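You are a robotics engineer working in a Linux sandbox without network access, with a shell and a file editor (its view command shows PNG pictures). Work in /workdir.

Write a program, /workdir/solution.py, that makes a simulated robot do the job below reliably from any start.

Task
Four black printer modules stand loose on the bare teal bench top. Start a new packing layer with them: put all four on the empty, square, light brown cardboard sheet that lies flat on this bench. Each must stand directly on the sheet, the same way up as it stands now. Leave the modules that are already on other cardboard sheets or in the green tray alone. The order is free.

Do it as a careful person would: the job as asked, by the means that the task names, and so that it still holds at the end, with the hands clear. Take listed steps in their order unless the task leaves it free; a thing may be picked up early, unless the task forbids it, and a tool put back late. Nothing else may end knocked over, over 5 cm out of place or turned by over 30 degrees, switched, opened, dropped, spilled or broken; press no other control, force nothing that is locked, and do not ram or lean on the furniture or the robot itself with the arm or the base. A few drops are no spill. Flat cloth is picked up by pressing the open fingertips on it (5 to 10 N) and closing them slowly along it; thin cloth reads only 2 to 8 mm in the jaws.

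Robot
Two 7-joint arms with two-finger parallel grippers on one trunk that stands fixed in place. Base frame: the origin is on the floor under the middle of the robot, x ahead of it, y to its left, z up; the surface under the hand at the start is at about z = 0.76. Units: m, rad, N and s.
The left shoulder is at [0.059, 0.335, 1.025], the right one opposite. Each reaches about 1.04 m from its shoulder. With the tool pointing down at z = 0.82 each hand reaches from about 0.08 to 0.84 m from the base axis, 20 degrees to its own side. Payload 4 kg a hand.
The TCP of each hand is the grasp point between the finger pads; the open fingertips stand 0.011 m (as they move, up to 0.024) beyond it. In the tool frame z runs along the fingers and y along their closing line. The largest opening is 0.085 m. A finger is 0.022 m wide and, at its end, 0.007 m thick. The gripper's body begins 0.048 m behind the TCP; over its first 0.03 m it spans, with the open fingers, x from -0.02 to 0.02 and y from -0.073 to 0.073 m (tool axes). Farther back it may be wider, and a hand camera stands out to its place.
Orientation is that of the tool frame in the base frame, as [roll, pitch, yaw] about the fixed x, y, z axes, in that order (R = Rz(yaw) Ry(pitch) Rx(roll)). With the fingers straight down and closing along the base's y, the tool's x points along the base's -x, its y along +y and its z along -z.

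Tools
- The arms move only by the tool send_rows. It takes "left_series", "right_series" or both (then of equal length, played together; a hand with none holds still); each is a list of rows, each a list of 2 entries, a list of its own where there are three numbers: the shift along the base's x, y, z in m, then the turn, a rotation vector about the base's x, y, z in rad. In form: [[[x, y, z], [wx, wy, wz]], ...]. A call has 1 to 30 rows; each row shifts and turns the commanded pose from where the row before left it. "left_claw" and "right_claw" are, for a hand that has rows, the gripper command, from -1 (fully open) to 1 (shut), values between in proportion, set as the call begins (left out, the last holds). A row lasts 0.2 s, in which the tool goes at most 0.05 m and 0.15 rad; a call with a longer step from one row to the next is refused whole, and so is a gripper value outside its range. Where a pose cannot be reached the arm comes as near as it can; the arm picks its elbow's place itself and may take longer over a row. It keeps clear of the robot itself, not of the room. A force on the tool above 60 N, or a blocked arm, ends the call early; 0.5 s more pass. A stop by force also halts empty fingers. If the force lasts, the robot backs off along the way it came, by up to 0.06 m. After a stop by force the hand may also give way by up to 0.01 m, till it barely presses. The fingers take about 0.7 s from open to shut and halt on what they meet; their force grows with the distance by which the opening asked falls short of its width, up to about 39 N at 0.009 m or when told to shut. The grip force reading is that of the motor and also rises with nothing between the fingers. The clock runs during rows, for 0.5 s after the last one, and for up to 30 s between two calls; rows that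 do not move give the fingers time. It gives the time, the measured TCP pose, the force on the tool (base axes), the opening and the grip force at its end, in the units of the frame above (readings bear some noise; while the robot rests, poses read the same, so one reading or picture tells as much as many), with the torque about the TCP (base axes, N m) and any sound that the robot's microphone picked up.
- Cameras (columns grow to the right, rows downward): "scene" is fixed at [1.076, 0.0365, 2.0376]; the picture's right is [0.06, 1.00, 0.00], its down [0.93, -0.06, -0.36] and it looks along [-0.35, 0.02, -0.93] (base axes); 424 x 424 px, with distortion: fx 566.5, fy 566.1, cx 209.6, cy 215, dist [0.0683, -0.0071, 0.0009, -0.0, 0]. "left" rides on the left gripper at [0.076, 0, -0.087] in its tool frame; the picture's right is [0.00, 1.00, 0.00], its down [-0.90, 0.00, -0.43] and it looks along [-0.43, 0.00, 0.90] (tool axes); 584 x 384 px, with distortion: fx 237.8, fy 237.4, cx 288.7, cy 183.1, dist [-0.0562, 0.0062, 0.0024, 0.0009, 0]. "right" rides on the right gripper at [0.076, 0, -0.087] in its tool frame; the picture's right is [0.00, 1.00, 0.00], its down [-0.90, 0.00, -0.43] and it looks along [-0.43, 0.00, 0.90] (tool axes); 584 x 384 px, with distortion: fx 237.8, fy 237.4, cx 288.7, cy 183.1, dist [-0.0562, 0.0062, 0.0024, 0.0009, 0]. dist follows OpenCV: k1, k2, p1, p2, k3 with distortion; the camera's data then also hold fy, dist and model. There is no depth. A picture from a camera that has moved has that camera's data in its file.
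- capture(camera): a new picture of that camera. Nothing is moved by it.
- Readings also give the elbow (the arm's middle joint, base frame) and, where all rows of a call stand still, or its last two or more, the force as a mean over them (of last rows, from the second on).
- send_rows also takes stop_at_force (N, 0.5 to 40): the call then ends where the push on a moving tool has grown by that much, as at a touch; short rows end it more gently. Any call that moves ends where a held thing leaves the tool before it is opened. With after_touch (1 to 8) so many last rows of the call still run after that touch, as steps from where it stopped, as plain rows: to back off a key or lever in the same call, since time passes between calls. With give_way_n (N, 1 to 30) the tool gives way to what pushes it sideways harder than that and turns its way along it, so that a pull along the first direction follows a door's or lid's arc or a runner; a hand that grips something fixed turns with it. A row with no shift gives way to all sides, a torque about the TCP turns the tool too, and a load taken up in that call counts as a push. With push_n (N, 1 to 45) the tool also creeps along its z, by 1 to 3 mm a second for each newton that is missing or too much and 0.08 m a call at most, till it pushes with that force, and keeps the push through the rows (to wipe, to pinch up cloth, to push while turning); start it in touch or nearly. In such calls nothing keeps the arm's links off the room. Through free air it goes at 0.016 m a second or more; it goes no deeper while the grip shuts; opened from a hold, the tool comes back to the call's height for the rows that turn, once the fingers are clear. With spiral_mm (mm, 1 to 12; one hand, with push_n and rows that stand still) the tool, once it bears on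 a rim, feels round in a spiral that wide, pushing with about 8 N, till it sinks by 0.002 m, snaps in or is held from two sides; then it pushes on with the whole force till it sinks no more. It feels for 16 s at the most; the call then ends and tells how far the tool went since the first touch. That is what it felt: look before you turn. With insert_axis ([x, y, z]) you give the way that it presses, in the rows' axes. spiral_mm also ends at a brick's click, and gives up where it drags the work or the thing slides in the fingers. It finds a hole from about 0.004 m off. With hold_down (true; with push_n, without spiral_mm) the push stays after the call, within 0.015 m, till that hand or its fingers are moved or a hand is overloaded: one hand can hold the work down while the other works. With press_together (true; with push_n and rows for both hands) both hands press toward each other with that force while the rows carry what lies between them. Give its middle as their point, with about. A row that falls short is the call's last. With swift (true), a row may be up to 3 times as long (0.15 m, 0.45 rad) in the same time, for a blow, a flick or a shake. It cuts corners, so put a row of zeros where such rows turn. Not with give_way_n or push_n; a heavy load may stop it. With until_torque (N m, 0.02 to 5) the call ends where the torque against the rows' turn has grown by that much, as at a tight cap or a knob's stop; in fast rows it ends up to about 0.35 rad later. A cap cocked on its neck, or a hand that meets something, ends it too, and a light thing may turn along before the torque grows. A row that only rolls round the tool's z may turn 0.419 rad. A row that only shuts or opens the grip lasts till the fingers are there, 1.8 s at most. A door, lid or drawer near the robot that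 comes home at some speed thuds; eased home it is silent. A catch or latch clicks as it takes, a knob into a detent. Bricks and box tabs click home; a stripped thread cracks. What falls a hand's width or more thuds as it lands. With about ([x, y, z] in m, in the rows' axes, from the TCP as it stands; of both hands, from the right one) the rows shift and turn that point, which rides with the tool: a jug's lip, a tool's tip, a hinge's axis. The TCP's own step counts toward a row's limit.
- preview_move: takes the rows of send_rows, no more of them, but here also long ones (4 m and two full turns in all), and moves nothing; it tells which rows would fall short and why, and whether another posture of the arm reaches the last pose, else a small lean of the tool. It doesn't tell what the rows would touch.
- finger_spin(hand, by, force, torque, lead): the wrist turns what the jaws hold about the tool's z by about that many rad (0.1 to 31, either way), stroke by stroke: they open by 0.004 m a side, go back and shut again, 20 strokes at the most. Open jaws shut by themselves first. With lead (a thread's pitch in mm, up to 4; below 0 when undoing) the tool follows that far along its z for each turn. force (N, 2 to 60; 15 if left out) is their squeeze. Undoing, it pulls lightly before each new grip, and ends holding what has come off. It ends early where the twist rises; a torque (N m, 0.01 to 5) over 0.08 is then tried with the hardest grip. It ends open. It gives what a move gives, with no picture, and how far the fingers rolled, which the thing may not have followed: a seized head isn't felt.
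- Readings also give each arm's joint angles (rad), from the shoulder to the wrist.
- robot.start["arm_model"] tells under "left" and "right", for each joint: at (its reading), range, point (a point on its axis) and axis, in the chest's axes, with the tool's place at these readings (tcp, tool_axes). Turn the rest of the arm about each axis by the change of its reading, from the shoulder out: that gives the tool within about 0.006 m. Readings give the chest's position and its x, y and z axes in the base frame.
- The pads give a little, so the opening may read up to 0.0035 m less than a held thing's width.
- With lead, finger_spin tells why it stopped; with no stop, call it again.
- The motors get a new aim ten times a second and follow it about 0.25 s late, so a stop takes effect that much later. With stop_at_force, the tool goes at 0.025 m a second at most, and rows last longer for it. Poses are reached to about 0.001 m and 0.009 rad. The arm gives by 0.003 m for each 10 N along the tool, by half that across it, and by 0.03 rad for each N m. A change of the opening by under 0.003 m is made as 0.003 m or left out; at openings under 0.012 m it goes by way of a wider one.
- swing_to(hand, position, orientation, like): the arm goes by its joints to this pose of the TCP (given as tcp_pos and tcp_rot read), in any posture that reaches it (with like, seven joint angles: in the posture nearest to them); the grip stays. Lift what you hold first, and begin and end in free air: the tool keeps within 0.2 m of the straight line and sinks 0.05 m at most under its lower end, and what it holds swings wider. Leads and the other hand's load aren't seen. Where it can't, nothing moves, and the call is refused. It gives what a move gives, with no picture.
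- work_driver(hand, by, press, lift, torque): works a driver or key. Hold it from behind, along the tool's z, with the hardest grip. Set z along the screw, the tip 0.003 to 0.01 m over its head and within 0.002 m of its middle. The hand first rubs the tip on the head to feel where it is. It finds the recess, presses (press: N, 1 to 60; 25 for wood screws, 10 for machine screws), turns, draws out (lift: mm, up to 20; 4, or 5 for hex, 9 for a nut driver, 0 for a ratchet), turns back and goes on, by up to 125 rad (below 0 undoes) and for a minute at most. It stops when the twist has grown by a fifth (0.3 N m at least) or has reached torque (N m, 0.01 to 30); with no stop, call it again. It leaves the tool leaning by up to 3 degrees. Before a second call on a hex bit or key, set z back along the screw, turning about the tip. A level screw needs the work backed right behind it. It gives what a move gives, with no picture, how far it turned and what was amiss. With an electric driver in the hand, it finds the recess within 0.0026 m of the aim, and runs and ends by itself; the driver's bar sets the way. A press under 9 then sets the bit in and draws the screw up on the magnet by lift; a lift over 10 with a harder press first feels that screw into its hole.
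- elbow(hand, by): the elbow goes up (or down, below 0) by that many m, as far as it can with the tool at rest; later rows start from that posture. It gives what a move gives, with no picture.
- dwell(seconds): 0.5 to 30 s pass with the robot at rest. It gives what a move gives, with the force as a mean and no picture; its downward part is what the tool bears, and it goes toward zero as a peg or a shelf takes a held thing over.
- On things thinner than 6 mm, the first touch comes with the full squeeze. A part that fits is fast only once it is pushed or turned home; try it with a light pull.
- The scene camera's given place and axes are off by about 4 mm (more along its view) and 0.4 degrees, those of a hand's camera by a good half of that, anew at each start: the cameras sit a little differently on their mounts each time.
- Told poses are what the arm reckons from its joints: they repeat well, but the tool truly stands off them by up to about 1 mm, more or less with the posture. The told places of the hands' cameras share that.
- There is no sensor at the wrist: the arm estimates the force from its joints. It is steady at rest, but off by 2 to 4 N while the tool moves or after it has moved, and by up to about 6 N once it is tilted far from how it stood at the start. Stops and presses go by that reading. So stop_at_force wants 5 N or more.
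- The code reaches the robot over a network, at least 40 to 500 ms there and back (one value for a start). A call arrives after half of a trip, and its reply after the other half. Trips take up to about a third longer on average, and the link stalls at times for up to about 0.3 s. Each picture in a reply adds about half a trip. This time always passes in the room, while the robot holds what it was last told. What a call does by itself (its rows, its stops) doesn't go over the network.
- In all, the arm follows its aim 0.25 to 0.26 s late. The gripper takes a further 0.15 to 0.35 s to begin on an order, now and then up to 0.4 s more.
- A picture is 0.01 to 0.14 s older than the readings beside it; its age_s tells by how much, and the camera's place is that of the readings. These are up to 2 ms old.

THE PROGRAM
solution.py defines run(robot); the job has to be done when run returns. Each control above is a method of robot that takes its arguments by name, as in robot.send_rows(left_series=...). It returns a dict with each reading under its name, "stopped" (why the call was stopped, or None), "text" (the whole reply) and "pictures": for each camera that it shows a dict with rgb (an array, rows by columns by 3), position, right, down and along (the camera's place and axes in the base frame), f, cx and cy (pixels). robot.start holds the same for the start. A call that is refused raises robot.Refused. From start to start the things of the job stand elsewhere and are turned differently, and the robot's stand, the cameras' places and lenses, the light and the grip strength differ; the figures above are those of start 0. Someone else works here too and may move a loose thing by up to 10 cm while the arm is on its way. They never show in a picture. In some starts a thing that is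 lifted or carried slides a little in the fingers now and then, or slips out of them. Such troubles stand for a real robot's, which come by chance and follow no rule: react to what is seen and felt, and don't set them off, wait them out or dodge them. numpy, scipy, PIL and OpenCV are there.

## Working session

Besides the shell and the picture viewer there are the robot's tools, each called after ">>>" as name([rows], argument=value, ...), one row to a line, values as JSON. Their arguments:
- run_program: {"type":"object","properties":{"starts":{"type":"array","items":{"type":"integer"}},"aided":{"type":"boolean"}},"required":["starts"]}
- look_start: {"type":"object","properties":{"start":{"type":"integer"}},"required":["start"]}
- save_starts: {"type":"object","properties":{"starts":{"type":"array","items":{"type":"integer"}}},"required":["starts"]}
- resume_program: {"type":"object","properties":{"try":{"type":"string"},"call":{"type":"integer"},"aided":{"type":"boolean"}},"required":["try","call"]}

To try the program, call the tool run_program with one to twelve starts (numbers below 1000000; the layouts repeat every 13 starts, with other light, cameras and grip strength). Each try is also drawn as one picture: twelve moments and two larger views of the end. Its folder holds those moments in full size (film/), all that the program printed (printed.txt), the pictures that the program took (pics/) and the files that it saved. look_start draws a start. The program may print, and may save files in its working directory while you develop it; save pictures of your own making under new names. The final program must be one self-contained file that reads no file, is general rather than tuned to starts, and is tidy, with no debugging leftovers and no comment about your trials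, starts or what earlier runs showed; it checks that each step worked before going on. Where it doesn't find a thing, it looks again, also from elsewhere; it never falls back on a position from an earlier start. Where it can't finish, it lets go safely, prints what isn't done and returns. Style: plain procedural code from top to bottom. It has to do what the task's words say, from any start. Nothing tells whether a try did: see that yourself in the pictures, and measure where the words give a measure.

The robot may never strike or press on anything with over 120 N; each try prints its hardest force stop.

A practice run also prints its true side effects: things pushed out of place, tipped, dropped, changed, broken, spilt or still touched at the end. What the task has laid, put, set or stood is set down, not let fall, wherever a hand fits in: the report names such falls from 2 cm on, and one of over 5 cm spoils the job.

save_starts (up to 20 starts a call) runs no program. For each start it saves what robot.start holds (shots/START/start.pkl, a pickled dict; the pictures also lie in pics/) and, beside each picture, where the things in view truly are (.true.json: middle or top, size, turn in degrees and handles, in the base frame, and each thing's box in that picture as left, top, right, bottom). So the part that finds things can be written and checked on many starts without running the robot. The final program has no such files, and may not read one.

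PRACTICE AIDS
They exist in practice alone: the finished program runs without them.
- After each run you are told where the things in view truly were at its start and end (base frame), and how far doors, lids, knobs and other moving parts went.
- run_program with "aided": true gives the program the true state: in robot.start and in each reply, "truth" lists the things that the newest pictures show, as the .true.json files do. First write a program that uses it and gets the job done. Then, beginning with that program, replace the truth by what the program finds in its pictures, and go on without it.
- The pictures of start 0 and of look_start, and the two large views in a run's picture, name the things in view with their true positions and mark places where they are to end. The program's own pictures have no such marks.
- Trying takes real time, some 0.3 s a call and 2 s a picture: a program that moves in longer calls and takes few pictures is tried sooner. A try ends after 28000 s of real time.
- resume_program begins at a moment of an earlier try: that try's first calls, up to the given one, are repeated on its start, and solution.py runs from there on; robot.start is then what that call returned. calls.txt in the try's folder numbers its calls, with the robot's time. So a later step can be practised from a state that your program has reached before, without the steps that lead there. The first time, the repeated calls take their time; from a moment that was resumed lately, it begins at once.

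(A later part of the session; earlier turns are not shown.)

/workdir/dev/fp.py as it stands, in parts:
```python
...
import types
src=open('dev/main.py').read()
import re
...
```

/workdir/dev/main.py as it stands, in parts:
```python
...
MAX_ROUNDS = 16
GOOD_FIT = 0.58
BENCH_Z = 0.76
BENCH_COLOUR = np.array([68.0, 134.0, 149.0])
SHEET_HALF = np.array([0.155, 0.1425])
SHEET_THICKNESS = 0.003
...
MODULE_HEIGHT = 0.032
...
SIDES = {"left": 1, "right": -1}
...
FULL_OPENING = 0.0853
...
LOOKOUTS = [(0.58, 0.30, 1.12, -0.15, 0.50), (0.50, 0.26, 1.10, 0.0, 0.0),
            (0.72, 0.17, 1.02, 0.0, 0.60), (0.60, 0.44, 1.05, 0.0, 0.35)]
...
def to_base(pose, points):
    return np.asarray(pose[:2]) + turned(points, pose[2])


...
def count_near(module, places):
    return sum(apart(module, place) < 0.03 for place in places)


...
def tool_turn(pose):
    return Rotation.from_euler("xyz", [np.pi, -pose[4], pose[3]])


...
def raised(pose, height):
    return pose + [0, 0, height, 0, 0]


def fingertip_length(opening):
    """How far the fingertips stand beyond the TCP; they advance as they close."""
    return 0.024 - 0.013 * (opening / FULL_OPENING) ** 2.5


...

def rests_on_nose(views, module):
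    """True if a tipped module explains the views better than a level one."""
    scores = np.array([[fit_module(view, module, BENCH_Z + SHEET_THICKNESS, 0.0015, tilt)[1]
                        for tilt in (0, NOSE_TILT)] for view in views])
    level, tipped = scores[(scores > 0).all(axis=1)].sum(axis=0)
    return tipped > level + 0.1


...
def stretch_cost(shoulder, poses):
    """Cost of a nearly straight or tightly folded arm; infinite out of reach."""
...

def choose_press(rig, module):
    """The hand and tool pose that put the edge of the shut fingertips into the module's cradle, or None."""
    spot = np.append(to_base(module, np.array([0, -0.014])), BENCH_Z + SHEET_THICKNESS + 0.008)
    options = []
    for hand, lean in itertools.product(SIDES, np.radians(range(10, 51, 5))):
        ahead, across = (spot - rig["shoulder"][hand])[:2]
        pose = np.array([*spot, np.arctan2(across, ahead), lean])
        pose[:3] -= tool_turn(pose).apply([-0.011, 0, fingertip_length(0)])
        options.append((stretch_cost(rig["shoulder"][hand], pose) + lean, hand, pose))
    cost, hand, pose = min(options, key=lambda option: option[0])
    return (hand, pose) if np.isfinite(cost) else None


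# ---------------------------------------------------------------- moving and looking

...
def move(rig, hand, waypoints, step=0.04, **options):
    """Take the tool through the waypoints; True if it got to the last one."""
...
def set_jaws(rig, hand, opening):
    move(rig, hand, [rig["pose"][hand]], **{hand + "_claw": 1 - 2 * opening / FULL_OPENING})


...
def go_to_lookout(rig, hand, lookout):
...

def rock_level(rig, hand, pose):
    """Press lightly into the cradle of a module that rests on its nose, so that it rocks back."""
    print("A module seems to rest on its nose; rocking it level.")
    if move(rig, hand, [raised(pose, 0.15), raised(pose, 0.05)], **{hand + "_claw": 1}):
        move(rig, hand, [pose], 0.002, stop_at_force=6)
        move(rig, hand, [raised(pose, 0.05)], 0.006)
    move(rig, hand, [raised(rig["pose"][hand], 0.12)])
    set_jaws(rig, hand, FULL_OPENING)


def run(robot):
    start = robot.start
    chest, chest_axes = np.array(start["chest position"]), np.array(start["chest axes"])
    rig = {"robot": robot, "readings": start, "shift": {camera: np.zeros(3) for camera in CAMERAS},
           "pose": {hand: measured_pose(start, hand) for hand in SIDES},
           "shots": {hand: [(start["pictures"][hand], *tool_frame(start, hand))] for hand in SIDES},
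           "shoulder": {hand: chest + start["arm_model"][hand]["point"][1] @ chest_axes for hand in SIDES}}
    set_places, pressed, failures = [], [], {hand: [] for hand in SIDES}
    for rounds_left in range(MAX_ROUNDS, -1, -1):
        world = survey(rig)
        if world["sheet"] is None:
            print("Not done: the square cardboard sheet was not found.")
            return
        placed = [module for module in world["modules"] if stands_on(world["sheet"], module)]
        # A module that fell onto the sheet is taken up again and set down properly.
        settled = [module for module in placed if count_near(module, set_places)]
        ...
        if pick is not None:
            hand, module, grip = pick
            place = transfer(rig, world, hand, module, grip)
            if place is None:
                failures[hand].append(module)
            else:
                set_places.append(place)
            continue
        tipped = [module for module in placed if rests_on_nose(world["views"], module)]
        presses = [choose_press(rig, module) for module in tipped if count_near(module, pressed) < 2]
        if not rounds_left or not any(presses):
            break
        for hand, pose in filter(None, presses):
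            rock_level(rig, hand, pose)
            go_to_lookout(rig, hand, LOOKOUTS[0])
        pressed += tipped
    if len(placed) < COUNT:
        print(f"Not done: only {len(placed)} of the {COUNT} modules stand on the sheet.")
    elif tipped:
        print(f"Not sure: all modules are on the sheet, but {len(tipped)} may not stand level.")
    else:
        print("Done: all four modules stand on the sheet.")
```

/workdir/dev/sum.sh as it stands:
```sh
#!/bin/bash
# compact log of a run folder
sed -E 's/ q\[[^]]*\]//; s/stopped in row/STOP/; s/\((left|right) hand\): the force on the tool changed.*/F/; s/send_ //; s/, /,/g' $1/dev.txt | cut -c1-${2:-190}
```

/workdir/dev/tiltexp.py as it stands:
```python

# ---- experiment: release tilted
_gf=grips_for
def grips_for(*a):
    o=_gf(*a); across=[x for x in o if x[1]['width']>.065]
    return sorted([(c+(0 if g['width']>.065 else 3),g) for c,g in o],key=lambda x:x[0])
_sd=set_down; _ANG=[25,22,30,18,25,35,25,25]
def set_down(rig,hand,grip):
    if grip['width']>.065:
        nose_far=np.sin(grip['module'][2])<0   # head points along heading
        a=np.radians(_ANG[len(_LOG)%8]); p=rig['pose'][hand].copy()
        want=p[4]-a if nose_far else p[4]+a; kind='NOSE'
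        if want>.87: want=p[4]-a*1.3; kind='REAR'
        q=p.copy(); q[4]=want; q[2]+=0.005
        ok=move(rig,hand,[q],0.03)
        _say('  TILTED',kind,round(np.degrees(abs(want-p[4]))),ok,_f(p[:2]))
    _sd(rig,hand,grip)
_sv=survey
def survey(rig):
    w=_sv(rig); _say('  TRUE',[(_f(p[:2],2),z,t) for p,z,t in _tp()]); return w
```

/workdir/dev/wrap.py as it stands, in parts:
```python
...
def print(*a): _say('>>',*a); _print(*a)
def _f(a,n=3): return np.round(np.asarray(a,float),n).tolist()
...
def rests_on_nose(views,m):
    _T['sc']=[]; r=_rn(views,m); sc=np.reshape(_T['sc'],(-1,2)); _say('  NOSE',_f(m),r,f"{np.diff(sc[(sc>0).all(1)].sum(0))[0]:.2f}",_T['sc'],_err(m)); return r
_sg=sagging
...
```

```bash
cd /workdir; python - <<'E'
s=open('dev/main.py').read()
def rep(a,b):
    global s
    assert s.count(a)==1,(s.count(a),a)
    s=s.replace(a,b)
a=s.index("def choose_press("); b=s.index("# ---------------------------------------------------------------- moving and looking")
s=s[:a]+'''def plan_stroke(rig, module):
    """The hand and the two tool poses that stroke from the module's middle to its rear, or None.

    The shut fingertips pass just over a level module, but catch the raised rear rim of a tipped one.
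    """
    ends = to_base(module, np.array([[0, 0], [0, -0.04]]))
    options = []
    for hand, lean in itertools.product(SIDES, np.radians(range(10, 51, 5))):
        ahead, across = module[:2] - rig["shoulder"][hand][:2]
        poses = np.array([[*xy, BENCH_Z + SHEET_THICKNESS + MODULE_HEIGHT, np.arctan2(across, ahead), lean] for xy in ends])
        poses[:, :3] -= tool_turn(poses[0]).apply([-0.011, 0, fingertip_length(0)])
        options.append((stretch_cost(rig["shoulder"][hand], poses).max() + lean, hand, poses))
    cost, hand, poses = min(options, key=lambda option: option[0])
    return (hand, poses) if np.isfinite(cost) else None


'''+s[b:]
a=s.index("def rock_level("); b=s.index("def run(robot)")
s=s[:a]+'''def rock_level(rig, hand, poses):
    """Stroke over a module that rests on its nose, so that it rocks back."""
    print("A module seems to rest on its nose; rocking it level.")
    if move(rig, hand, [raised(poses[0], 0.13), raised(poses[0], 0.02)], **{hand + "_claw": 1}):
        move(rig, hand, poses, 0.003, stop_at_force=8)
    move(rig, hand, [raised(rig["pose"][hand], 0.13)], 0.02)
    set_jaws(rig, hand, FULL_OPENING)
    go_to_lookout(rig, hand, LOOKOUTS[0])


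'''+s[b:]
rep("set_places, pressed, failures","set_places, rocked, failures")
rep('''        presses = [choose_press(rig, module) for module in tipped if count_near(module, pressed) < 2]
        if not rounds_left or not any(presses):
            break
        for hand, pose in filter(None, presses):
            rock_level(rig, hand, pose)
            go_to_lookout(rig, hand, LOOKOUTS[0])
        pressed += tipped
''','''        strokes = [plan_stroke(rig, module) for module in tipped if count_near(module, rocked) < 2]
        if not rounds_left or not any(strokes):
            break
        for hand, poses in filter(None, strokes):
            rock_level(rig, hand, poses)
        rocked += tipped
''')
open('dev/main.py','w').write(s)
E
sed -i 's/_ANG=\[25,22,30,18,25,35,25,25\]/_ANG=[24,23,25,22,24,23,25,24]/' dev/tiltexp.py
cat dev/main.py dev/wrap.py dev/tiltexp.py > solution.py; sed -n 145,153p runs/010_start10/calls.txt | cut -c1-120
```

```text
145 170.5 s send_rows
146 171.8 s send_rows
147 173.2 s send_rows
148 178.6 s swing_to
149 178.6 s capture
150 178.8 s capture
151 178.9 s capture
152 184.6 s send_rows
153 189.9 s send_rows
```

>>> run_program(starts=[10,3,6,7], aided=true)

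```text
start 10: the program ran to its end; ended at 212 s after 164 calls; force stops 0; side effects: none; picture: runs/011_start10/film.png
truly, at the start (base frame, m): printer module middle [0.572, -0.277, 0.776], turned -1.0 degrees; square cardboard sheet middle [0.654, 0.123, 0.761], turned -123.0 degrees; printer module middle [0.902, 0.215, 0.776], turned -153.0 degrees; printer module middle [0.877, 0.115, 0.776], turned -80.0 degrees; tested printer module middle [0.898, -0.035, 0.776], turned -95.0 degrees; screw jar lid middle [0.53, 0.4, 0.814], turned -90.0 degrees; screw jar middle [0.53, 0.4, 0.789], turned -90.0 degrees; spare screw tray middle [0.7, 0.4, 0.767], turned -90.0 degrees; cardboard offcut middle [0.73, -0.312, 0.761], turned -91.0 degrees
truly, at the end (base frame, m): printer module middle [0.558, 0.088, 0.779], turned -34.0 degrees; square cardboard sheet middle [0.654, 0.123, 0.761], turned -123.0 degrees; printer module middle [0.746, 0.149, 0.779], turned -121.0 degrees; printer module middle [0.633, 0.222, 0.779], turned -122.0 degrees; tested printer module middle [0.662, 0.039, 0.779], turned -123.0 degrees; screw jar lid middle [0.53, 0.4, 0.814], turned -90.0 degrees; screw jar middle [0.53, 0.4, 0.789], turned -90.0 degrees; spare screw tray middle [0.7, 0.4, 0.767], turned -90.0 degrees; cardboard offcut middle [0.73, -0.312, 0.761], turned -91.0 degrees; screwdriver cord middle [0.807, -0.338, 0.766]; supply switch middle [0.767, -0.558, 0.819], turned to 11.0 degrees (shut -11.0, open 11.0)
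truly, parts that move: supply switch turns from -11 (shut) to 11 (open) degrees: 11 at the start, 11 to 11 on the way, 11 at the end; screwdriver speed dial turns from -50 (shut) to 50 (open) degrees: 50 at the start, 50 to 50 on the way, 50 at the end; start lever turns from 0 (shut) to 5 (open) degrees: -0 at the start, -0 to -0 on the way, -0 at the end; direction switch slides from 0 (shut) to 8 (open) mm: -0 at the start, -0 to -0 on the way, -0 at the end; screwdriver bit turns from 0 (shut) to 360 (open) degrees: 0 at the start, 0 to 0 on the way, 0 at the end
A module seems to rest on its nose; rocking it level.
A module seems to rest on its nose; rocking it level.
Done: all four modules stand on the sheet.

start 3: the program ran to its end; ended at 246 s after 176 calls; force stops 0; side effects: none; picture: runs/011_start3/film.png
truly, at the start (base frame, m): printer module middle [0.487, -0.067, 0.776], turned 158.0 degrees; square cardboard sheet middle [0.781, 0.115, 0.761], turned -151.0 degrees; printer module middle [0.923, 0.433, 0.776], turned 176.0 degrees; printer module middle [0.97, 0.156, 0.776], turned 95.0 degrees; tested printer module middle [0.89, -0.075, 0.776], turned -3.0 degrees; screw jar lid middle [0.58, 0.4, 0.814], turned -90.0 degrees; screw jar middle [0.58, 0.4, 0.789], turned -90.0 degrees; spare screw tray middle [0.75, 0.4, 0.767], turned -90.0 degrees; cardboard offcut middle [0.78, -0.312, 0.761], turned -91.0 degrees; screwdriver cord middle [0.857, -0.338, 0.766]
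truly, at the end (base frame, m): printer module middle [0.707, 0.143, 0.779], turned 123.0 degrees; square cardboard sheet middle [0.781, 0.115, 0.761], turned -151.0 degrees; printer module middle [0.883, 0.1, 0.779], turned 119.0 degrees; printer module middle [0.784, 0.19, 0.779], turned 118.0 degrees; tested printer module middle [0.755, 0.028, 0.779], turned 30.0 degrees; screw jar lid middle [0.58, 0.4, 0.814], turned -90.0 degrees; screw jar middle [0.58, 0.4, 0.789], turned -90.0 degrees; spare screw tray middle [0.75, 0.4, 0.767], turned -90.0 degrees; cardboard offcut middle [0.78, -0.312, 0.761], turned -91.0 degrees
truly, parts that move: start lever turns from 0 (shut) to 5 (open) degrees: -0 at the start, -0 to -0 on the way, -0 at the end; screwdriver bit turns from 0 (shut) to 360 (open) degrees: 0 at the start, 0 to 0 on the way, 0 at the end; direction switch slides from 0 (shut) to 8 (open) mm: -0 at the start, -0 to -0 on the way, -0 at the end
The module did not get to its slot; looking again.
A module seems to rest on its nose; rocking it level.
A module seems to rest on its nose; rocking it level.
Done: all four modules stand on the sheet.

start 6: the program ran to its end; ended at 281 s after 194 calls; force stops 0; side effects: none; picture: runs/011_start6/film.png
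truly, at the start (base frame, m): printer module middle [0.412, -0.141, 0.776], turned -96.0 degrees; square cardboard sheet middle [0.704, 0.163, 0.761], turned 179.0 degrees; printer module middle [0.889, 0.427, 0.776], turned 45.0 degrees; printer module middle [0.91, 0.15, 0.776], turned -70.0 degrees; tested printer module middle [0.696, -0.072, 0.776], turned 43.0 degrees; screw jar lid middle [0.53, 0.4, 0.814], turned -90.0 degrees; screw jar middle [0.53, 0.4, 0.789], turned -90.0 degrees; cardboard offcut middle [0.73, -0.312, 0.761], turned -91.0 degrees; screwdriver cord middle [0.807, -0.338, 0.766]; spare screw tray middle [0.7, 0.4, 0.767], turned -90.0 degrees
truly, at the end (base frame, m): printer module middle [0.629, 0.225, 0.779], turned -91.0 degrees; square cardboard sheet middle [0.704, 0.163, 0.761], turned 179.0 degrees; printer module middle [0.764, 0.226, 0.779], turned 89.0 degrees; printer module middle [0.769, 0.097, 0.779], turned -90.0 degrees; tested printer module middle [0.639, 0.102, 0.781], turned 89.0 degrees; screw jar lid middle [0.53, 0.4, 0.814], turned -90.0 degrees; screw jar middle [0.53, 0.4, 0.789], turned -90.0 degrees; spare screw tray middle [0.7, 0.4, 0.767], turned -90.0 degrees; cardboard offcut middle [0.73, -0.312, 0.761], turned -91.0 degrees; screwdriver cord middle [0.807, -0.338, 0.766]; supply switch middle [0.767, -0.558, 0.819], turned to 11.0 degrees (shut -11.0, open 11.0)
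truly, parts that move: supply switch turns from -11 (shut) to 11 (open) degrees: 11 at the start, 11 to 11 on the way, 11 at the end; start lever turns from 0 (shut) to 5 (open) degrees: -0 at the start, -0 to -0 on the way, -0 at the end; screwdriver bit turns from 0 (shut) to 360 (open) degrees: 0 at the start, 0 to 0 on the way, 0 at the end
A module seems to rest on its nose; rocking it level.
Done: all four modules stand on the sheet.

start 7: the program ran to its end; ended at 209 s after 145 calls; force stops 0; side effects: none; picture: runs/011_start7/film.png
truly, at the start (base frame, m): printer module middle [0.601, -0.187, 0.776], turned 119.0 degrees; square cardboard sheet middle [0.741, 0.108, 0.761], turned -171.0 degrees; printer module middle [0.954, 0.19, 0.776], turned 33.0 degrees; printer module middle [0.942, 0.08, 0.776], turned -90.0 degrees; tested printer module middle [0.937, -0.033, 0.776], turned 26.0 degrees; screw jar lid middle [0.58, 0.4, 0.814], turned -90.0 degrees; screw jar middle [0.58, 0.4, 0.789], turned -90.0 degrees; cardboard offcut middle [0.78, -0.312, 0.761], turned -91.0 degrees; spare screw tray middle [0.75, 0.4, 0.767], turned -90.0 degrees; screwdriver cord middle [0.857, -0.338, 0.766]
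truly, at the end (base frame, m): printer module middle [0.697, 0.038, 0.779], turned 100.0 degrees; square cardboard sheet middle [0.741, 0.108, 0.761], turned -171.0 degrees; printer module middle [0.799, 0.18, 0.779], turned 12.0 degrees; printer module middle [0.668, 0.159, 0.779], turned -81.0 degrees; tested printer module middle [0.821, 0.058, 0.779], turned 10.0 degrees; screw jar lid middle [0.58, 0.4, 0.814], turned -90.0 degrees; screw jar middle [0.58, 0.4, 0.789], turned -90.0 degrees; spare screw tray middle [0.75, 0.4, 0.767], turned -90.0 degrees; cardboard offcut middle [0.78, -0.312, 0.761], turned -91.0 degrees
truly, parts that move: supply switch turns from -11 (shut) to 11 (open) degrees: 11 at the start, 11 to 11 on the way, 11 at the end; start lever turns from 0 (shut) to 5 (open) degrees: -0 at the start, -0 to -0 on the way, -0 at the end; screwdriver bit turns from 0 (shut) to 360 (open) degrees: 0 at the start, 0 to 0 on the way, 0 at the end; direction switch slides from 0 (shut) to 8 (open) mm: -0 at the start, -0 to -0 on the way, -0 at the end
A module seems to rest on its nose; rocking it level.
Done: all four modules stand on the sheet.
```

```bash
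cd /workdir; for s in 10 3 6 7; do echo == $s; grep -E "NOSE \[" runs/011_start$s/dev.txt | grep -E "True|t25| 0\.[0-9][0-9] \[" | cut -c1-170; done; bash dev/sum.sh runs/011_start6 150 | grep -A7 ">> A module";  bash dev/sum.sh runs/011_start3 150 | grep -B8 -A3 ">> The module"
```

```text
== 10
  NOSE [0.674, 0.032, -2.112] True 0.41 [0.6, 0.93, 0.87, 0.97, 1.06, 1.04] err [-0.2, 5.8] 2deg z0.781 t25
  NOSE [0.566, 0.102, -0.628] True 0.60 [0.0, 0.0, 0.22, 0.85, 1.01, 0.98] err [-1.4, 7.5] -2deg z0.781 t25
== 3
  NOSE [0.7, 0.134, 2.025] True 0.92 [0.89, 0.95, 0.65, 1.0, 0.33, 0.84] err [-4.0, 1.1] -4deg z0.781 t25
  NOSE [0.876, 0.096, 2.077] True 0.42 [0.89, 1.03, 0.64, 0.96, 0.94, 0.9] err [-0.0, 0.0] 0deg z0.781 t25
== 6
  NOSE [0.636, 0.1, 1.518] False 0.06 [0.85, 0.88, 0.79, 0.87, 0.69, 0.64] err [-2.1, 3.0] -2deg z0.781 t25
  NOSE [0.642, 0.226, -1.536] True 0.23 [0.79, 0.86, 0.6, 0.76, 0.0, 0.0] err [-1.1, 5.0] 3deg z0.781 t25
  NOSE [0.636, 0.098, 1.536] False 0.02 [0.85, 0.88, 0.79, 0.86, 0.74, 0.66] err [-4.1, 2.9] -1deg z0.781 t25
== 7
  NOSE [0.69, 0.036, 1.71] True 0.26 [0.85, 0.94, 0.96, 1.09, 0.97, 1.01] err [-0.2, -1.0] -2deg z0.781 t25
>> A module seems to rest on its nose; rocking it level.
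  #187 269.5 l n8 [0.649,0.225,0.841,-0.18,0.173] F[3.9,-2.4,-3.7] w0.0
  #188 274.3 l n21 [0.608,0.223,0.82,-0.182,0.173] F[4.4,2.6,-4.7] w0.0
  #189 276.4 l n7 [0.608,0.224,0.951,-0.182,0.173] F[0.0,0.2,-3.2] w0.0
  #190 278.2 l n1 [0.608,0.224,0.951,-0.182,0.173] F[0.0,0.1,-3.2] w0.0848
  #191 280.0 swing l n0 [0.58,0.3,1.12,-0.148,0.499] F[1.8,1.0,-4.2] w0.0848
WORLD [0.706,0.164,-0.017] [[0.63,0.226,-1.571],[0.762,0.228,1.518],[0.636,0.098,1.536],[0.758,0.098,-1.553]] 1.1s
  TRUE [([0.63,0.22],0.779,0),([0.76,0.23],0.779,0),([0.76,0.1],0.779,0),([0.64,0.1],0.781,25)]
  #114 156.0 l n1 [0.926,0.433,0.789,-0.064,0.693] F[-1.1,-1.3,1.5] w0.0595
  #115 157.8 l n6 [0.926,0.433,0.83,-0.066,0.695] F[-0.4,0.1,-0.6] w0.0595
  SAG 0.016 False [(0,1)]
WORLD [0.786,0.116,0.506] [[0.796,0.192,2.094],[0.756,0.026,0.593],[0.698,0.134,2.321]] 0.6s
  ROUTE 1.02 [[0.93,0.148,0.789,-0.07,0.698],[0.876,0.094,0.791,0.506,0.698]]
  #120 160.8 l n3 [0.927,0.392,0.831,-0.065,0.694] F[0.1,-0.4,-0.7] w0.0595
  SAG 0.013 False [(0,1)]
  #122 162.6 l n3 [0.928,0.351,0.83,-0.066,0.695] F[0.5,-0.4,0.0] w0.0483 STOP 3 (left hand): the held thing left the tool; the commanded pose is now 
>> The module did not get to its slot; looking again.
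  #123 163.8 l n1 [0.928,0.351,0.831,-0.066,0.695] F[0.6,-0.2,0.2] w0.0751
  #124 165.2 l n4 [0.889,0.353,0.877,-0.064,0.696] F[0.0,-1.7,-0.6] w0.0751
  #125 166.7 l n4 [0.889,0.353,1.007,-0.066,0.695] F[-0.2,0.3,0.7] w0.0853
```

```bash
cd /workdir; python - <<'E'
s=open('dev/main.py').read()
def rep(a,b):
    global s
    assert s.count(a)==1,(s.count(a),a)
    s=s.replace(a,b)
rep('''def rests_on_nose(views, module):
    """True if a tipped module explains the views better than a level one."""''','''def tilt_evidence(views, module):
    """How much better a module resting on its nose explains the views than a level one."""''')
rep("    return tipped > level + 0.1\n","    return tipped - level\n")
rep("GOOD_FIT = 0.58\n","GOOD_FIT = 0.58\nSURELY_LEVEL, SURELY_TIPPED = -0.1, 0.1\n")
rep('''    print("A module seems to rest on its nose; rocking it level.")''','''    print("A module may rest on its nose; stroking it level.")''')
rep('''        tipped = [module for module in placed if rests_on_nose(world["views"], module)]
        strokes = [plan_stroke(rig, module) for module in tipped if count_near(module, rocked) < 2]
        if not rounds_left or not any(strokes):
            break
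        for hand, poses in filter(None, strokes):
            rock_level(rig, hand, poses)
        rocked += tipped
''','''        tipped = [module for module in placed if tilt_evidence(world["views"], module)
                  > (SURELY_TIPPED if count_near(module, stroked) else SURELY_LEVEL)]
        strokes = [plan_stroke(rig, module) for module in tipped if count_near(module, stroked) < 2]
        if not rounds_left or not any(strokes):
            break
        for hand, poses in filter(None, strokes):
            stroke_level(rig, hand, poses)
        stroked += tipped
''')
rep("def rock_level(","def stroke_level(")
rep("set_places, rocked, failures","set_places, stroked, failures")
open('dev/main.py','w').write(s)
w=open('dev/wrap.py').read()
w=w.replace("rests_on_nose","tilt_evidence").replace("_f(m),r,f","_f(m),f")
open('dev/wrap.py','w').write(w)
E
cat > dev/rep.sh <<'E'
#!/bin/bash
# anomalies in the runs of one call: rep.sh 012
for d in runs/$1_start*; do echo "== $d  maxsag $(grep SAG $d/dev.txt | sort -k2 -r | head -1 | cut -c7-) nose $(grep 'NOSE \[' $d/dev.txt | sed -E 's/.*\] (-?[0-9.]+) \[.* t(.*)/\1:\2/' | tr '\n' ' ')"
bash dev/sum.sh $d 130 | grep -B3 -E ">> (The|Not)|REFUSED" ; done
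E
cat dev/main.py dev/wrap.py > solution.py
```

```text
(no output)
```

>>> run_program(starts=[200,201,202,203,204,205,206,207,208,209,210,211], aided=true)

```text
start 200: the program ran to its end; ended at 231 s after 166 calls; force stops 0; side effects: none; picture: runs/012_start200/film.png
truly, at the start (base frame, m): printer module middle [0.483, -0.398, 0.776], turned -11.0 degrees; square cardboard sheet middle [0.661, 0.078, 0.761], turned 14.0 degrees; printer module middle [0.842, 0.383, 0.776], turned 145.0 degrees; printer module middle [0.882, 0.058, 0.776], turned -166.0 degrees; tested printer module middle [0.877, -0.091, 0.776], turned -109.0 degrees; screw jar lid middle [0.53, 0.35, 0.814], turned -90.0 degrees; screw jar middle [0.53, 0.35, 0.789], turned -90.0 degrees; spare screw tray middle [0.7, 0.35, 0.767], turned -90.0 degrees; cardboard offcut middle [0.73, -0.362, 0.761], turned -91.0 degrees; screwdriver cord middle [0.807, -0.388, 0.766]
truly, at the end (base frame, m): printer module middle [0.58, 0.12, 0.779], turned 14.0 degrees; square cardboard sheet middle [0.661, 0.078, 0.761], turned 14.0 degrees; printer module middle [0.711, 0.153, 0.779], turned -166.0 degrees; printer module middle [0.611, -0.013, 0.779], turned -165.0 degrees; tested printer module middle [0.743, 0.032, 0.779], turned -77.0 degrees; screw jar lid middle [0.53, 0.35, 0.814], turned -90.0 degrees; screw jar middle [0.53, 0.35, 0.789], turned -90.0 degrees; spare screw tray middle [0.7, 0.35, 0.767], turned -90.0 degrees; cardboard offcut middle [0.73, -0.362, 0.761], turned -91.0 degrees; screwdriver cord middle [0.807, -0.388, 0.766]
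truly, parts that move: supply switch turns from -11 (shut) to 11 (open) degrees: 11 at the start, 11 to 11 on the way, 11 at the end; screwdriver speed dial turns from -50 (shut) to 50 (open) degrees: 50 at the start, 50 to 50 on the way, 50 at the end; start lever turns from 0 (shut) to 5 (open) degrees: -0 at the start, -0 to -0 on the way, -0 at the end; screwdriver bit turns from 0 (shut) to 360 (open) degrees: 0 at the start, 0 to 0 on the way, 0 at the end
A module may rest on its nose; stroking it level.
Done: all four modules stand on the sheet.

start 201: the program ran to its end; ended at 275 s after 179 calls; force stops 0; side effects: none; picture: runs/012_start201/film.png
truly, at the start (base frame, m): printer module middle [0.412, -0.141, 0.776], turned -96.0 degrees; square cardboard sheet middle [0.704, 0.163, 0.761], turned 179.0 degrees; printer module middle [0.889, 0.427, 0.776], turned 45.0 degrees; printer module middle [0.91, 0.15, 0.776], turned -70.0 degrees; tested printer module middle [0.696, -0.072, 0.776], turned 43.0 degrees; screw jar lid middle [0.53, 0.4, 0.814], turned -90.0 degrees; screw jar middle [0.53, 0.4, 0.789], turned -90.0 degrees; cardboard offcut middle [0.73, -0.312, 0.761], turned -91.0 degrees; spare screw tray middle [0.7, 0.4, 0.767], turned -90.0 degrees; screwdriver cord middle [0.807, -0.338, 0.766]
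truly, at the end (base frame, m): printer module middle [0.636, 0.228, 0.779], turned -91.0 degrees; square cardboard sheet middle [0.704, 0.163, 0.761], turned 179.0 degrees; printer module middle [0.772, 0.227, 0.779], turned 0.0 degrees; printer module middle [0.783, 0.101, 0.779], turned -93.0 degrees; tested printer module middle [0.635, 0.104, 0.779], turned 0.0 degrees; screw jar lid middle [0.53, 0.4, 0.814], turned -90.0 degrees; screw jar middle [0.53, 0.4, 0.789], turned -90.0 degrees; spare screw tray middle [0.7, 0.4, 0.767], turned -90.0 degrees; cardboard offcut middle [0.73, -0.312, 0.761], turned -91.0 degrees; screwdriver cord middle [0.807, -0.338, 0.766]; supply switch middle [0.767, -0.558, 0.819], turned to 11.0 degrees (shut -11.0, open 11.0)
truly, parts that move: supply switch turns from -11 (shut) to 11 (open) degrees: 11 at the start, 11 to 11 on the way, 11 at the end; start lever turns from 0 (shut) to 5 (open) degrees: -0 at the start, -0 to -0 on the way, -0 at the end; screwdriver bit turns from 0 (shut) to 360 (open) degrees: 0 at the start, 0 to 0 on the way, 0 at the end
The module did not get to its slot; looking again.
A module may rest on its nose; stroking it level.
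A module may rest on its nose; stroking it level.
Not sure: all modules are on the sheet, but 1 may not stand level.

start 202: the program ran to its end; ended at 244 s after 150 calls; force stops 0; side effects: none; picture: runs/012_start202/film.png
truly, at the start (base frame, m): printer module middle [0.601, -0.187, 0.776], turned 119.0 degrees; square cardboard sheet middle [0.741, 0.108, 0.761], turned -171.0 degrees; printer module middle [0.954, 0.19, 0.776], turned 33.0 degrees; printer module middle [0.942, 0.08, 0.776], turned -90.0 degrees; tested printer module middle [0.937, -0.033, 0.776], turned 26.0 degrees; screw jar lid middle [0.58, 0.4, 0.814], turned -90.0 degrees; screw jar middle [0.58, 0.4, 0.789], turned -90.0 degrees; spare screw tray middle [0.75, 0.4, 0.767], turned -90.0 degrees; cardboard offcut middle [0.78, -0.312, 0.761], turned -91.0 degrees; screwdriver cord middle [0.857, -0.338, 0.766]
truly, at the end (base frame, m): printer module middle [0.688, 0.034, 0.779], turned 99.0 degrees; square cardboard sheet middle [0.741, 0.108, 0.761], turned -171.0 degrees; printer module middle [0.799, 0.18, 0.779], turned 13.0 degrees; printer module middle [0.67, 0.16, 0.779], turned -81.0 degrees; tested printer module middle [0.817, 0.058, 0.779], turned 10.0 degrees; screw jar lid middle [0.58, 0.4, 0.814], turned -90.0 degrees; screw jar middle [0.58, 0.4, 0.789], turned -90.0 degrees; spare screw tray middle [0.75, 0.4, 0.767], turned -90.0 degrees; cardboard offcut middle [0.78, -0.312, 0.761], turned -91.0 degrees
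truly, parts that move: supply switch turns from -11 (shut) to 11 (open) degrees: 11 at the start, 11 to 11 on the way, 11 at the end; start lever turns from 0 (shut) to 5 (open) degrees: -0 at the start, -0 to -0 on the way, -0 at the end; screwdriver bit turns from 0 (shut) to 360 (open) degrees: 0 at the start, 0 to 0 on the way, 0 at the end; direction switch slides from 0 (shut) to 8 (open) mm: -0 at the start, -0 to -0 on the way, -0 at the end
The module did not get to its slot; looking again.
Done: all four modules stand on the sheet.

start 203: the program ran to its end; ended at 240 s after 165 calls; force stops 0; side effects: none; picture: runs/012_start203/film.png
truly, at the start (base frame, m): printer module middle [0.446, -0.314, 0.776], turned -10.0 degrees; square cardboard sheet middle [0.679, 0.047, 0.761], turned 4.0 degrees; printer module middle [0.826, 0.358, 0.776], turned -115.0 degrees; printer module middle [0.906, 0.22, 0.776], turned -102.0 degrees; tested printer module middle [0.871, -0.083, 0.776], turned 123.0 degrees; screw jar lid middle [0.53, 0.35, 0.814], turned -90.0 degrees; screw jar middle [0.53, 0.35, 0.789], turned -90.0 degrees; spare screw tray middle [0.7, 0.35, 0.767], turned -90.0 degrees; cardboard offcut middle [0.73, -0.362, 0.761], turned -91.0 degrees
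truly, at the end (base frame, m): printer module middle [0.618, -0.019, 0.779], turned 4.0 degrees; square cardboard sheet middle [0.679, 0.047, 0.761], turned 4.0 degrees; printer module middle [0.608, 0.105, 0.779], turned -86.0 degrees; printer module middle [0.755, 0.115, 0.779], turned -86.0 degrees; tested printer module middle [0.752, -0.01, 0.779], turned 95.0 degrees; screw jar lid middle [0.53, 0.35, 0.814], turned -90.0 degrees; screw jar middle [0.53, 0.35, 0.789], turned -90.0 degrees; spare screw tray middle [0.7, 0.35, 0.767], turned -90.0 degrees; cardboard offcut middle [0.73, -0.362, 0.761], turned -91.0 degrees; screwdriver cord middle [0.807, -0.388, 0.766]
truly, parts that move: start lever turns from 0 (shut) to 5 (open) degrees: -0 at the start, -0 to -0 on the way, -0 at the end; screwdriver bit turns from 0 (shut) to 360 (open) degrees: 0 at the start, 0 to 0 on the way, 0 at the end; supply switch turns from -11 (shut) to 11 (open) degrees: 11 at the start, 11 to 11 on the way, 11 at the end
A module may rest on its nose; stroking it level.
A module may rest on its nose; stroking it level.
A module may rest on its nose; stroking it level.
Not sure: all modules are on the sheet, but 1 may not stand level.

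start 204: the program ran to its end; ended at 189 s after 143 calls; force stops 0; side effects: none; picture: runs/012_start204/film.png
truly, at the start (base frame, m): printer module middle [0.398, -0.185, 0.776], turned 84.0 degrees; square cardboard sheet middle [0.626, -0.014, 0.761], turned 178.0 degrees; printer module middle [0.841, 0.369, 0.776], turned 150.0 degrees; printer module middle [0.786, 0.238, 0.776], turned -18.0 degrees; tested printer module middle [0.825, 0.032, 0.776], turned 96.0 degrees; screw jar lid middle [0.48, 0.35, 0.814], turned -90.0 degrees; screw jar middle [0.48, 0.35, 0.789], turned -90.0 degrees; spare screw tray middle [0.65, 0.35, 0.767], turned -90.0 degrees; cardboard offcut middle [0.68, -0.362, 0.761], turned -91.0 degrees; screwdriver cord middle [0.757, -0.388, 0.766]
truly, at the end (base frame, m): printer module middle [0.56, -0.073, 0.779], turned 90.0 degrees; square cardboard sheet middle [0.626, -0.014, 0.761], turned 178.0 degrees; printer module middle [0.699, 0.05, 0.779], turned 179.0 degrees; printer module middle [0.562, 0.06, 0.779], turned -1.0 degrees; tested printer module middle [0.696, -0.077, 0.779], turned 90.0 degrees; screw jar lid middle [0.48, 0.35, 0.814], turned -90.0 degrees; screw jar middle [0.48, 0.35, 0.789], turned -90.0 degrees; spare screw tray middle [0.65, 0.35, 0.767], turned -90.0 degrees; cardboard offcut middle [0.68, -0.362, 0.761], turned -91.0 degrees; screwdriver cord middle [0.757, -0.388, 0.766]; small module board middle [0.789, 0.248, 0.761], turned -18.0 degrees
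truly, parts that move: start lever turns from 0 (shut) to 5 (open) degrees: -0 at the start, -0 to -0 on the way, -0 at the end; direction switch slides from 0 (shut) to 8 (open) mm: -0 at the start, -0 to -0 on the way, -0 at the end
Done: all four modules stand on the sheet.

start 205: the program ran to its end; ended at 193 s after 149 calls; force stops 0; side effects: none; picture: runs/012_start205/film.png
truly, at the start (base frame, m): printer module middle [0.572, -0.277, 0.776], turned -1.0 degrees; square cardboard sheet middle [0.654, 0.123, 0.761], turned -123.0 degrees; printer module middle [0.902, 0.215, 0.776], turned -153.0 degrees; printer module middle [0.877, 0.115, 0.776], turned -80.0 degrees; tested printer module middle [0.898, -0.035, 0.776], turned -95.0 degrees; cardboard offcut middle [0.73, -0.312, 0.761], turned -91.0 degrees; screw jar lid middle [0.53, 0.4, 0.814], turned -90.0 degrees; screw jar middle [0.53, 0.4, 0.789], turned -90.0 degrees; screwdriver cord middle [0.807, -0.338, 0.766]
truly, at the end (base frame, m): printer module middle [0.565, 0.096, 0.779], turned -33.0 degrees; square cardboard sheet middle [0.654, 0.123, 0.761], turned -123.0 degrees; printer module middle [0.747, 0.149, 0.779], turned 147.0 degrees; printer module middle [0.652, 0.21, 0.779], turned -123.0 degrees; tested printer module middle [0.67, 0.029, 0.779], turned -121.0 degrees; screw jar lid middle [0.53, 0.4, 0.814], turned -90.0 degrees; screw jar middle [0.53, 0.4, 0.789], turned -90.0 degrees; spare screw tray middle [0.7, 0.4, 0.767], turned -90.0 degrees; cardboard offcut middle [0.73, -0.312, 0.761], turned -91.0 degrees; screwdriver cord middle [0.807, -0.338, 0.766]; supply switch middle [0.767, -0.558, 0.819], turned to 11.0 degrees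 (shut -11.0, open 11.0)
truly, parts that move: supply switch turns from -11 (shut) to 11 (open) degrees: 11 at the start, 11 to 11 on the way, 11 at the end; screwdriver speed dial turns from -50 (shut) to 50 (open) degrees: 50 at the start, 50 to 50 on the way, 50 at the end; start lever turns from 0 (shut) to 5 (open) degrees: -0 at the start, -0 to -0 on the way, -0 at the end; screwdriver bit turns from 0 (shut) to 360 (open) degrees: 0 at the start, 0 to 0 on the way, 0 at the end; direction switch slides from 0 (shut) to 8 (open) mm: -0 at the start, -0 to -0 on the way, -0 at the end
Done: all four modules stand on the sheet.

start 206: the program ran to its end; ended at 184 s after 148 calls; force stops 0; side effects: none; picture: runs/012_start206/film.png
truly, at the start (base frame, m): printer module middle [0.584, -0.152, 0.776], turned 63.0 degrees; square cardboard sheet middle [0.675, 0.121, 0.761], turned 92.0 degrees; printer module middle [0.873, 0.433, 0.776], turned 106.0 degrees; printer module middle [0.903, 0.155, 0.776], turned -88.0 degrees; tested printer module middle [0.92, -0.088, 0.776], turned -170.0 degrees; screw jar lid middle [0.53, 0.4, 0.814], turned -90.0 degrees; screw jar middle [0.53, 0.4, 0.789], turned -90.0 degrees; cardboard offcut middle [0.73, -0.312, 0.761], turned -91.0 degrees; spare screw tray middle [0.7, 0.4, 0.767], turned -90.0 degrees; screwdriver cord middle [0.807, -0.338, 0.766]
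truly, at the end (base frame, m): printer module middle [0.614, 0.055, 0.779], turned 91.0 degrees; square cardboard sheet middle [0.676, 0.121, 0.761], turned 92.0 degrees; printer module middle [0.612, 0.186, 0.779], turned 92.0 degrees; printer module middle [0.747, 0.189, 0.779], turned -89.0 degrees; tested printer module middle [0.742, 0.057, 0.779], turned -178.0 degrees; screw jar lid middle [0.53, 0.4, 0.814], turned -90.0 degrees; screw jar middle [0.53, 0.4, 0.789], turned -90.0 degrees; spare screw tray middle [0.7, 0.4, 0.767], turned -90.0 degrees; cardboard offcut middle [0.73, -0.312, 0.761], turned -91.0 degrees; screwdriver cord middle [0.807, -0.338, 0.766]; supply switch middle [0.767, -0.558, 0.819], turned to 11.0 degrees (shut -11.0, open 11.0)
truly, parts that move: supply switch turns from -11 (shut) to 11 (open) degrees: 11 at the start, 11 to 11 on the way, 11 at the end; start lever turns from 0 (shut) to 5 (open) degrees: -0 at the start, -0 to -0 on the way, -0 at the end; screwdriver bit turns from 0 (shut) to 360 (open) degrees: 0 at the start, 0 to 0 on the way, 0 at the end; direction switch slides from 0 (shut) to 8 (open) mm: -0 at the start, -0 to -0 on the way, -0 at the end
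A module may rest on its nose; stroking it level.
Done: all four modules stand on the sheet.

start 207: the program ran to its end; ended at 221 s after 173 calls; force stops 0; side effects: none; picture: runs/012_start207/film.png
truly, at the start (base frame, m): printer module middle [0.517, -0.343, 0.776], turned -77.0 degrees; square cardboard sheet middle [0.656, 0.064, 0.761], turned -69.0 degrees; printer module middle [0.923, 0.345, 0.776], turned -120.0 degrees; printer module middle [0.892, 0.034, 0.776], turned 174.0 degrees; tested printer module middle [0.892, -0.101, 0.776], turned -32.0 degrees; screw jar lid middle [0.53, 0.35, 0.814], turned -90.0 degrees; screw jar middle [0.53, 0.35, 0.789], turned -90.0 degrees; spare screw tray middle [0.7, 0.35, 0.767], turned -90.0 degrees; cardboard offcut middle [0.73, -0.362, 0.761], turned -91.0 degrees
truly, at the end (base frame, m): printer module middle [0.626, -0.018, 0.779], turned -69.0 degrees; square cardboard sheet middle [0.656, 0.064, 0.761], turned -69.0 degrees; printer module middle [0.696, 0.149, 0.779], turned -70.0 degrees; printer module middle [0.581, 0.094, 0.779], turned -159.0 degrees; tested printer module middle [0.739, 0.026, 0.779], turned -69.0 degrees; screw jar lid middle [0.53, 0.35, 0.814], turned -90.0 degrees; screw jar middle [0.53, 0.35, 0.789], turned -90.0 degrees; spare screw tray middle [0.7, 0.35, 0.767], turned -90.0 degrees; cardboard offcut middle [0.73, -0.362, 0.761], turned -91.0 degrees; screwdriver cord middle [0.807, -0.388, 0.766]
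truly, parts that move: supply switch turns from -11 (shut) to 11 (open) degrees: 11 at the start, 11 to 11 on the way, 11 at the end; screwdriver speed dial turns from -50 (shut) to 50 (open) degrees: 50 at the start, 50 to 50 on the way, 50 at the end; start lever turns from 0 (shut) to 5 (open) degrees: -0 at the start, -0 to -0 on the way, -0 at the end; direction switch slides from 0 (shut) to 8 (open) mm: -0 at the start, -0 to -0 on the way, -0 at the end; screwdriver bit turns from 0 (shut) to 360 (open) degrees: 0 at the start, 0 to 0 on the way, 0 at the end
The module did not get to its slot; looking again.
Done: all four modules stand on the sheet.

start 208: the program ran to its end; ended at 210 s after 133 calls; force stops 0; side effects: none; picture: runs/012_start208/film.png
truly, at the start (base frame, m): printer module middle [0.598, -0.169, 0.776], turned 104.0 degrees; square cardboard sheet middle [0.678, 0.065, 0.761], turned -90.0 degrees; printer module middle [0.87, 0.318, 0.776], turned -167.0 degrees; printer module middle [0.872, 0.057, 0.776], turned -155.0 degrees; tested printer module middle [0.889, -0.068, 0.776], turned -131.0 degrees; screw jar lid middle [0.53, 0.35, 0.814], turned -90.0 degrees; screw jar middle [0.53, 0.35, 0.789], turned -90.0 degrees; cardboard offcut middle [0.73, -0.362, 0.761], turned -91.0 degrees; spare screw tray middle [0.7, 0.35, 0.767], turned -90.0 degrees; screwdriver cord middle [0.807, -0.388, 0.766]
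truly, at the end (base frame, m): printer module middle [0.615, -0.002, 0.779], turned 91.0 degrees; square cardboard sheet middle [0.678, 0.065, 0.761], turned -90.0 degrees; printer module middle [0.612, 0.136, 0.779], turned -178.0 degrees; printer module middle [0.737, 0.126, 0.779], turned -179.0 degrees; tested printer module middle [0.738, 0.001, 0.779], turned -177.0 degrees; screw jar lid middle [0.53, 0.35, 0.814], turned -90.0 degrees; screw jar middle [0.53, 0.35, 0.789], turned -90.0 degrees; spare screw tray middle [0.7, 0.35, 0.767], turned -90.0 degrees; cardboard offcut middle [0.73, -0.362, 0.761], turned -91.0 degrees; screwdriver cord middle [0.807, -0.388, 0.766]
truly, parts that move: start lever turns from 0 (shut) to 5 (open) degrees: -0 at the start, -0 to -0 on the way, -0 at the end; screwdriver bit turns from 0 (shut) to 360 (open) degrees: 0 at the start, 0 to 0 on the way, 0 at the end; direction switch slides from 0 (shut) to 8 (open) mm: -0 at the start, -0 to -0 on the way, -0 at the end
Done: all four modules stand on the sheet.

start 209: the program ran to its end; ended at 199 s after 165 calls; force stops 0; side effects: none; picture: runs/012_start209/film.png
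truly, at the start (base frame, m): printer module middle [0.567, -0.4, 0.776], turned 52.0 degrees; square cardboard sheet middle [0.671, 0.052, 0.761], turned 92.0 degrees; printer module middle [0.882, 0.278, 0.776], turned -51.0 degrees; printer module middle [0.876, 0.037, 0.776], turned 109.0 degrees; tested printer module middle [0.886, -0.125, 0.776], turned 93.0 degrees; screw jar lid middle [0.53, 0.35, 0.814], turned -90.0 degrees; screw jar middle [0.53, 0.35, 0.789], turned -90.0 degrees; spare screw tray middle [0.7, 0.35, 0.767], turned -90.0 degrees; cardboard offcut middle [0.73, -0.362, 0.761], turned -91.0 degrees; screwdriver cord middle [0.807, -0.388, 0.766]
truly, at the end (base frame, m): printer module middle [0.619, -0.02, 0.779], turned 93.0 degrees; square cardboard sheet middle [0.671, 0.052, 0.761], turned 92.0 degrees; printer module middle [0.61, 0.12, 0.779], turned -87.0 degrees; printer module middle [0.727, 0.122, 0.779], turned 93.0 degrees; tested printer module middle [0.741, -0.016, 0.779], turned 92.0 degrees; screw jar lid middle [0.53, 0.35, 0.814], turned -90.0 degrees; screw jar middle [0.53, 0.35, 0.789], turned -90.0 degrees; spare screw tray middle [0.7, 0.35, 0.767], turned -90.0 degrees; cardboard offcut middle [0.73, -0.362, 0.761], turned -91.0 degrees; screwdriver cord middle [0.807, -0.388, 0.766]
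truly, parts that move: supply switch turns from -11 (shut) to 11 (open) degrees: 11 at the start, 11 to 11 on the way, 11 at the end; screwdriver speed dial turns from -50 (shut) to 50 (open) degrees: 50 at the start, 50 to 50 on the way, 50 at the end; start lever turns from 0 (shut) to 5 (open) degrees: -0 at the start, -0 to -0 on the way, -0 at the end; screwdriver bit turns from 0 (shut) to 360 (open) degrees: 0 at the start, 0 to 0 on the way, 0 at the end; direction switch slides from 0 (shut) to 8 (open) mm: -0 at the start, -0 to -0 on the way, -0 at the end
The module did not get to its slot; looking again.
Done: all four modules stand on the sheet.

start 210: the program ran to its end; ended at 215 s after 149 calls; force stops 0; side effects: none; picture: runs/012_start210/film.png
truly, at the start (base frame, m): printer module middle [0.474, -0.235, 0.776], turned 144.0 degrees; square cardboard sheet middle [0.678, 0.065, 0.761], turned -90.0 degrees; printer module middle [0.883, 0.204, 0.776], turned 8.0 degrees; printer module middle [0.884, 0.058, 0.776], turned -143.0 degrees; tested printer module middle [0.819, -0.134, 0.776], turned 82.0 degrees; screw jar lid middle [0.53, 0.35, 0.814], turned -90.0 degrees; cardboard offcut middle [0.73, -0.362, 0.761], turned -91.0 degrees; screw jar middle [0.53, 0.35, 0.789], turned -90.0 degrees; screwdriver cord middle [0.807, -0.388, 0.766]
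truly, at the end (base frame, m): printer module middle [0.615, -0.006, 0.779], turned -179.0 degrees; square cardboard sheet middle [0.678, 0.065, 0.761], turned -90.0 degrees; printer module middle [0.739, 0.134, 0.779], turned 0.0 degrees; printer module middle [0.749, -0.005, 0.779], turned -91.0 degrees; tested printer module middle [0.616, 0.132, 0.779], turned 89.0 degrees; screw jar lid middle [0.53, 0.35, 0.814], turned -90.0 degrees; screw jar middle [0.53, 0.35, 0.789], turned -90.0 degrees; spare screw tray middle [0.7, 0.35, 0.767], turned -90.0 degrees; cardboard offcut middle [0.73, -0.362, 0.761], turned -91.0 degrees; screwdriver cord middle [0.807, -0.388, 0.766]
truly, parts that move: start lever turns from 0 (shut) to 5 (open) degrees: -0 at the start, -0 to -0 on the way, -0 at the end; screwdriver bit turns from 0 (shut) to 360 (open) degrees: 0 at the start, 0 to 0 on the way, 0 at the end
A module may rest on its nose; stroking it level.
Done: all four modules stand on the sheet.

start 211: the program ran to its end; ended at 212 s after 163 calls; force stops 0; side effects: none; picture: runs/012_start211/film.png
truly, at the start (base frame, m): printer module middle [0.487, -0.067, 0.776], turned 158.0 degrees; square cardboard sheet middle [0.781, 0.115, 0.761], turned -151.0 degrees; printer module middle [0.923, 0.433, 0.776], turned 176.0 degrees; printer module middle [0.97, 0.156, 0.776], turned 95.0 degrees; tested printer module middle [0.89, -0.075, 0.776], turned -3.0 degrees; screw jar lid middle [0.58, 0.4, 0.814], turned -90.0 degrees; screw jar middle [0.58, 0.4, 0.789], turned -90.0 degrees; spare screw tray middle [0.75, 0.4, 0.767], turned -90.0 degrees
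truly, at the end (base frame, m): printer module middle [0.688, 0.136, 0.779], turned -149.0 degrees; square cardboard sheet middle [0.781, 0.115, 0.761], turned -151.0 degrees; printer module middle [0.809, 0.207, 0.779], turned -150.0 degrees; printer module middle [0.863, 0.089, 0.779], turned 118.0 degrees; tested printer module middle [0.751, 0.028, 0.779], turned 30.0 degrees; screw jar lid middle [0.58, 0.4, 0.814], turned -90.0 degrees; screw jar middle [0.58, 0.4, 0.789], turned -90.0 degrees; spare screw tray middle [0.75, 0.4, 0.767], turned -90.0 degrees; cardboard offcut middle [0.78, -0.312, 0.761], turned -91.0 degrees
truly, parts that move: start lever turns from 0 (shut) to 5 (open) degrees: -0 at the start, -0 to -0 on the way, -0 at the end; screwdriver bit turns from 0 (shut) to 360 (open) degrees: 0 at the start, 0 to 0 on the way, 0 at the end; direction switch slides from 0 (shut) to 8 (open) mm: -0 at the start, -0 to -0 on the way, -0 at the end
The module did not get to its slot; looking again.
A module may rest on its nose; stroking it level.
Done: all four modules stand on the sheet.
```

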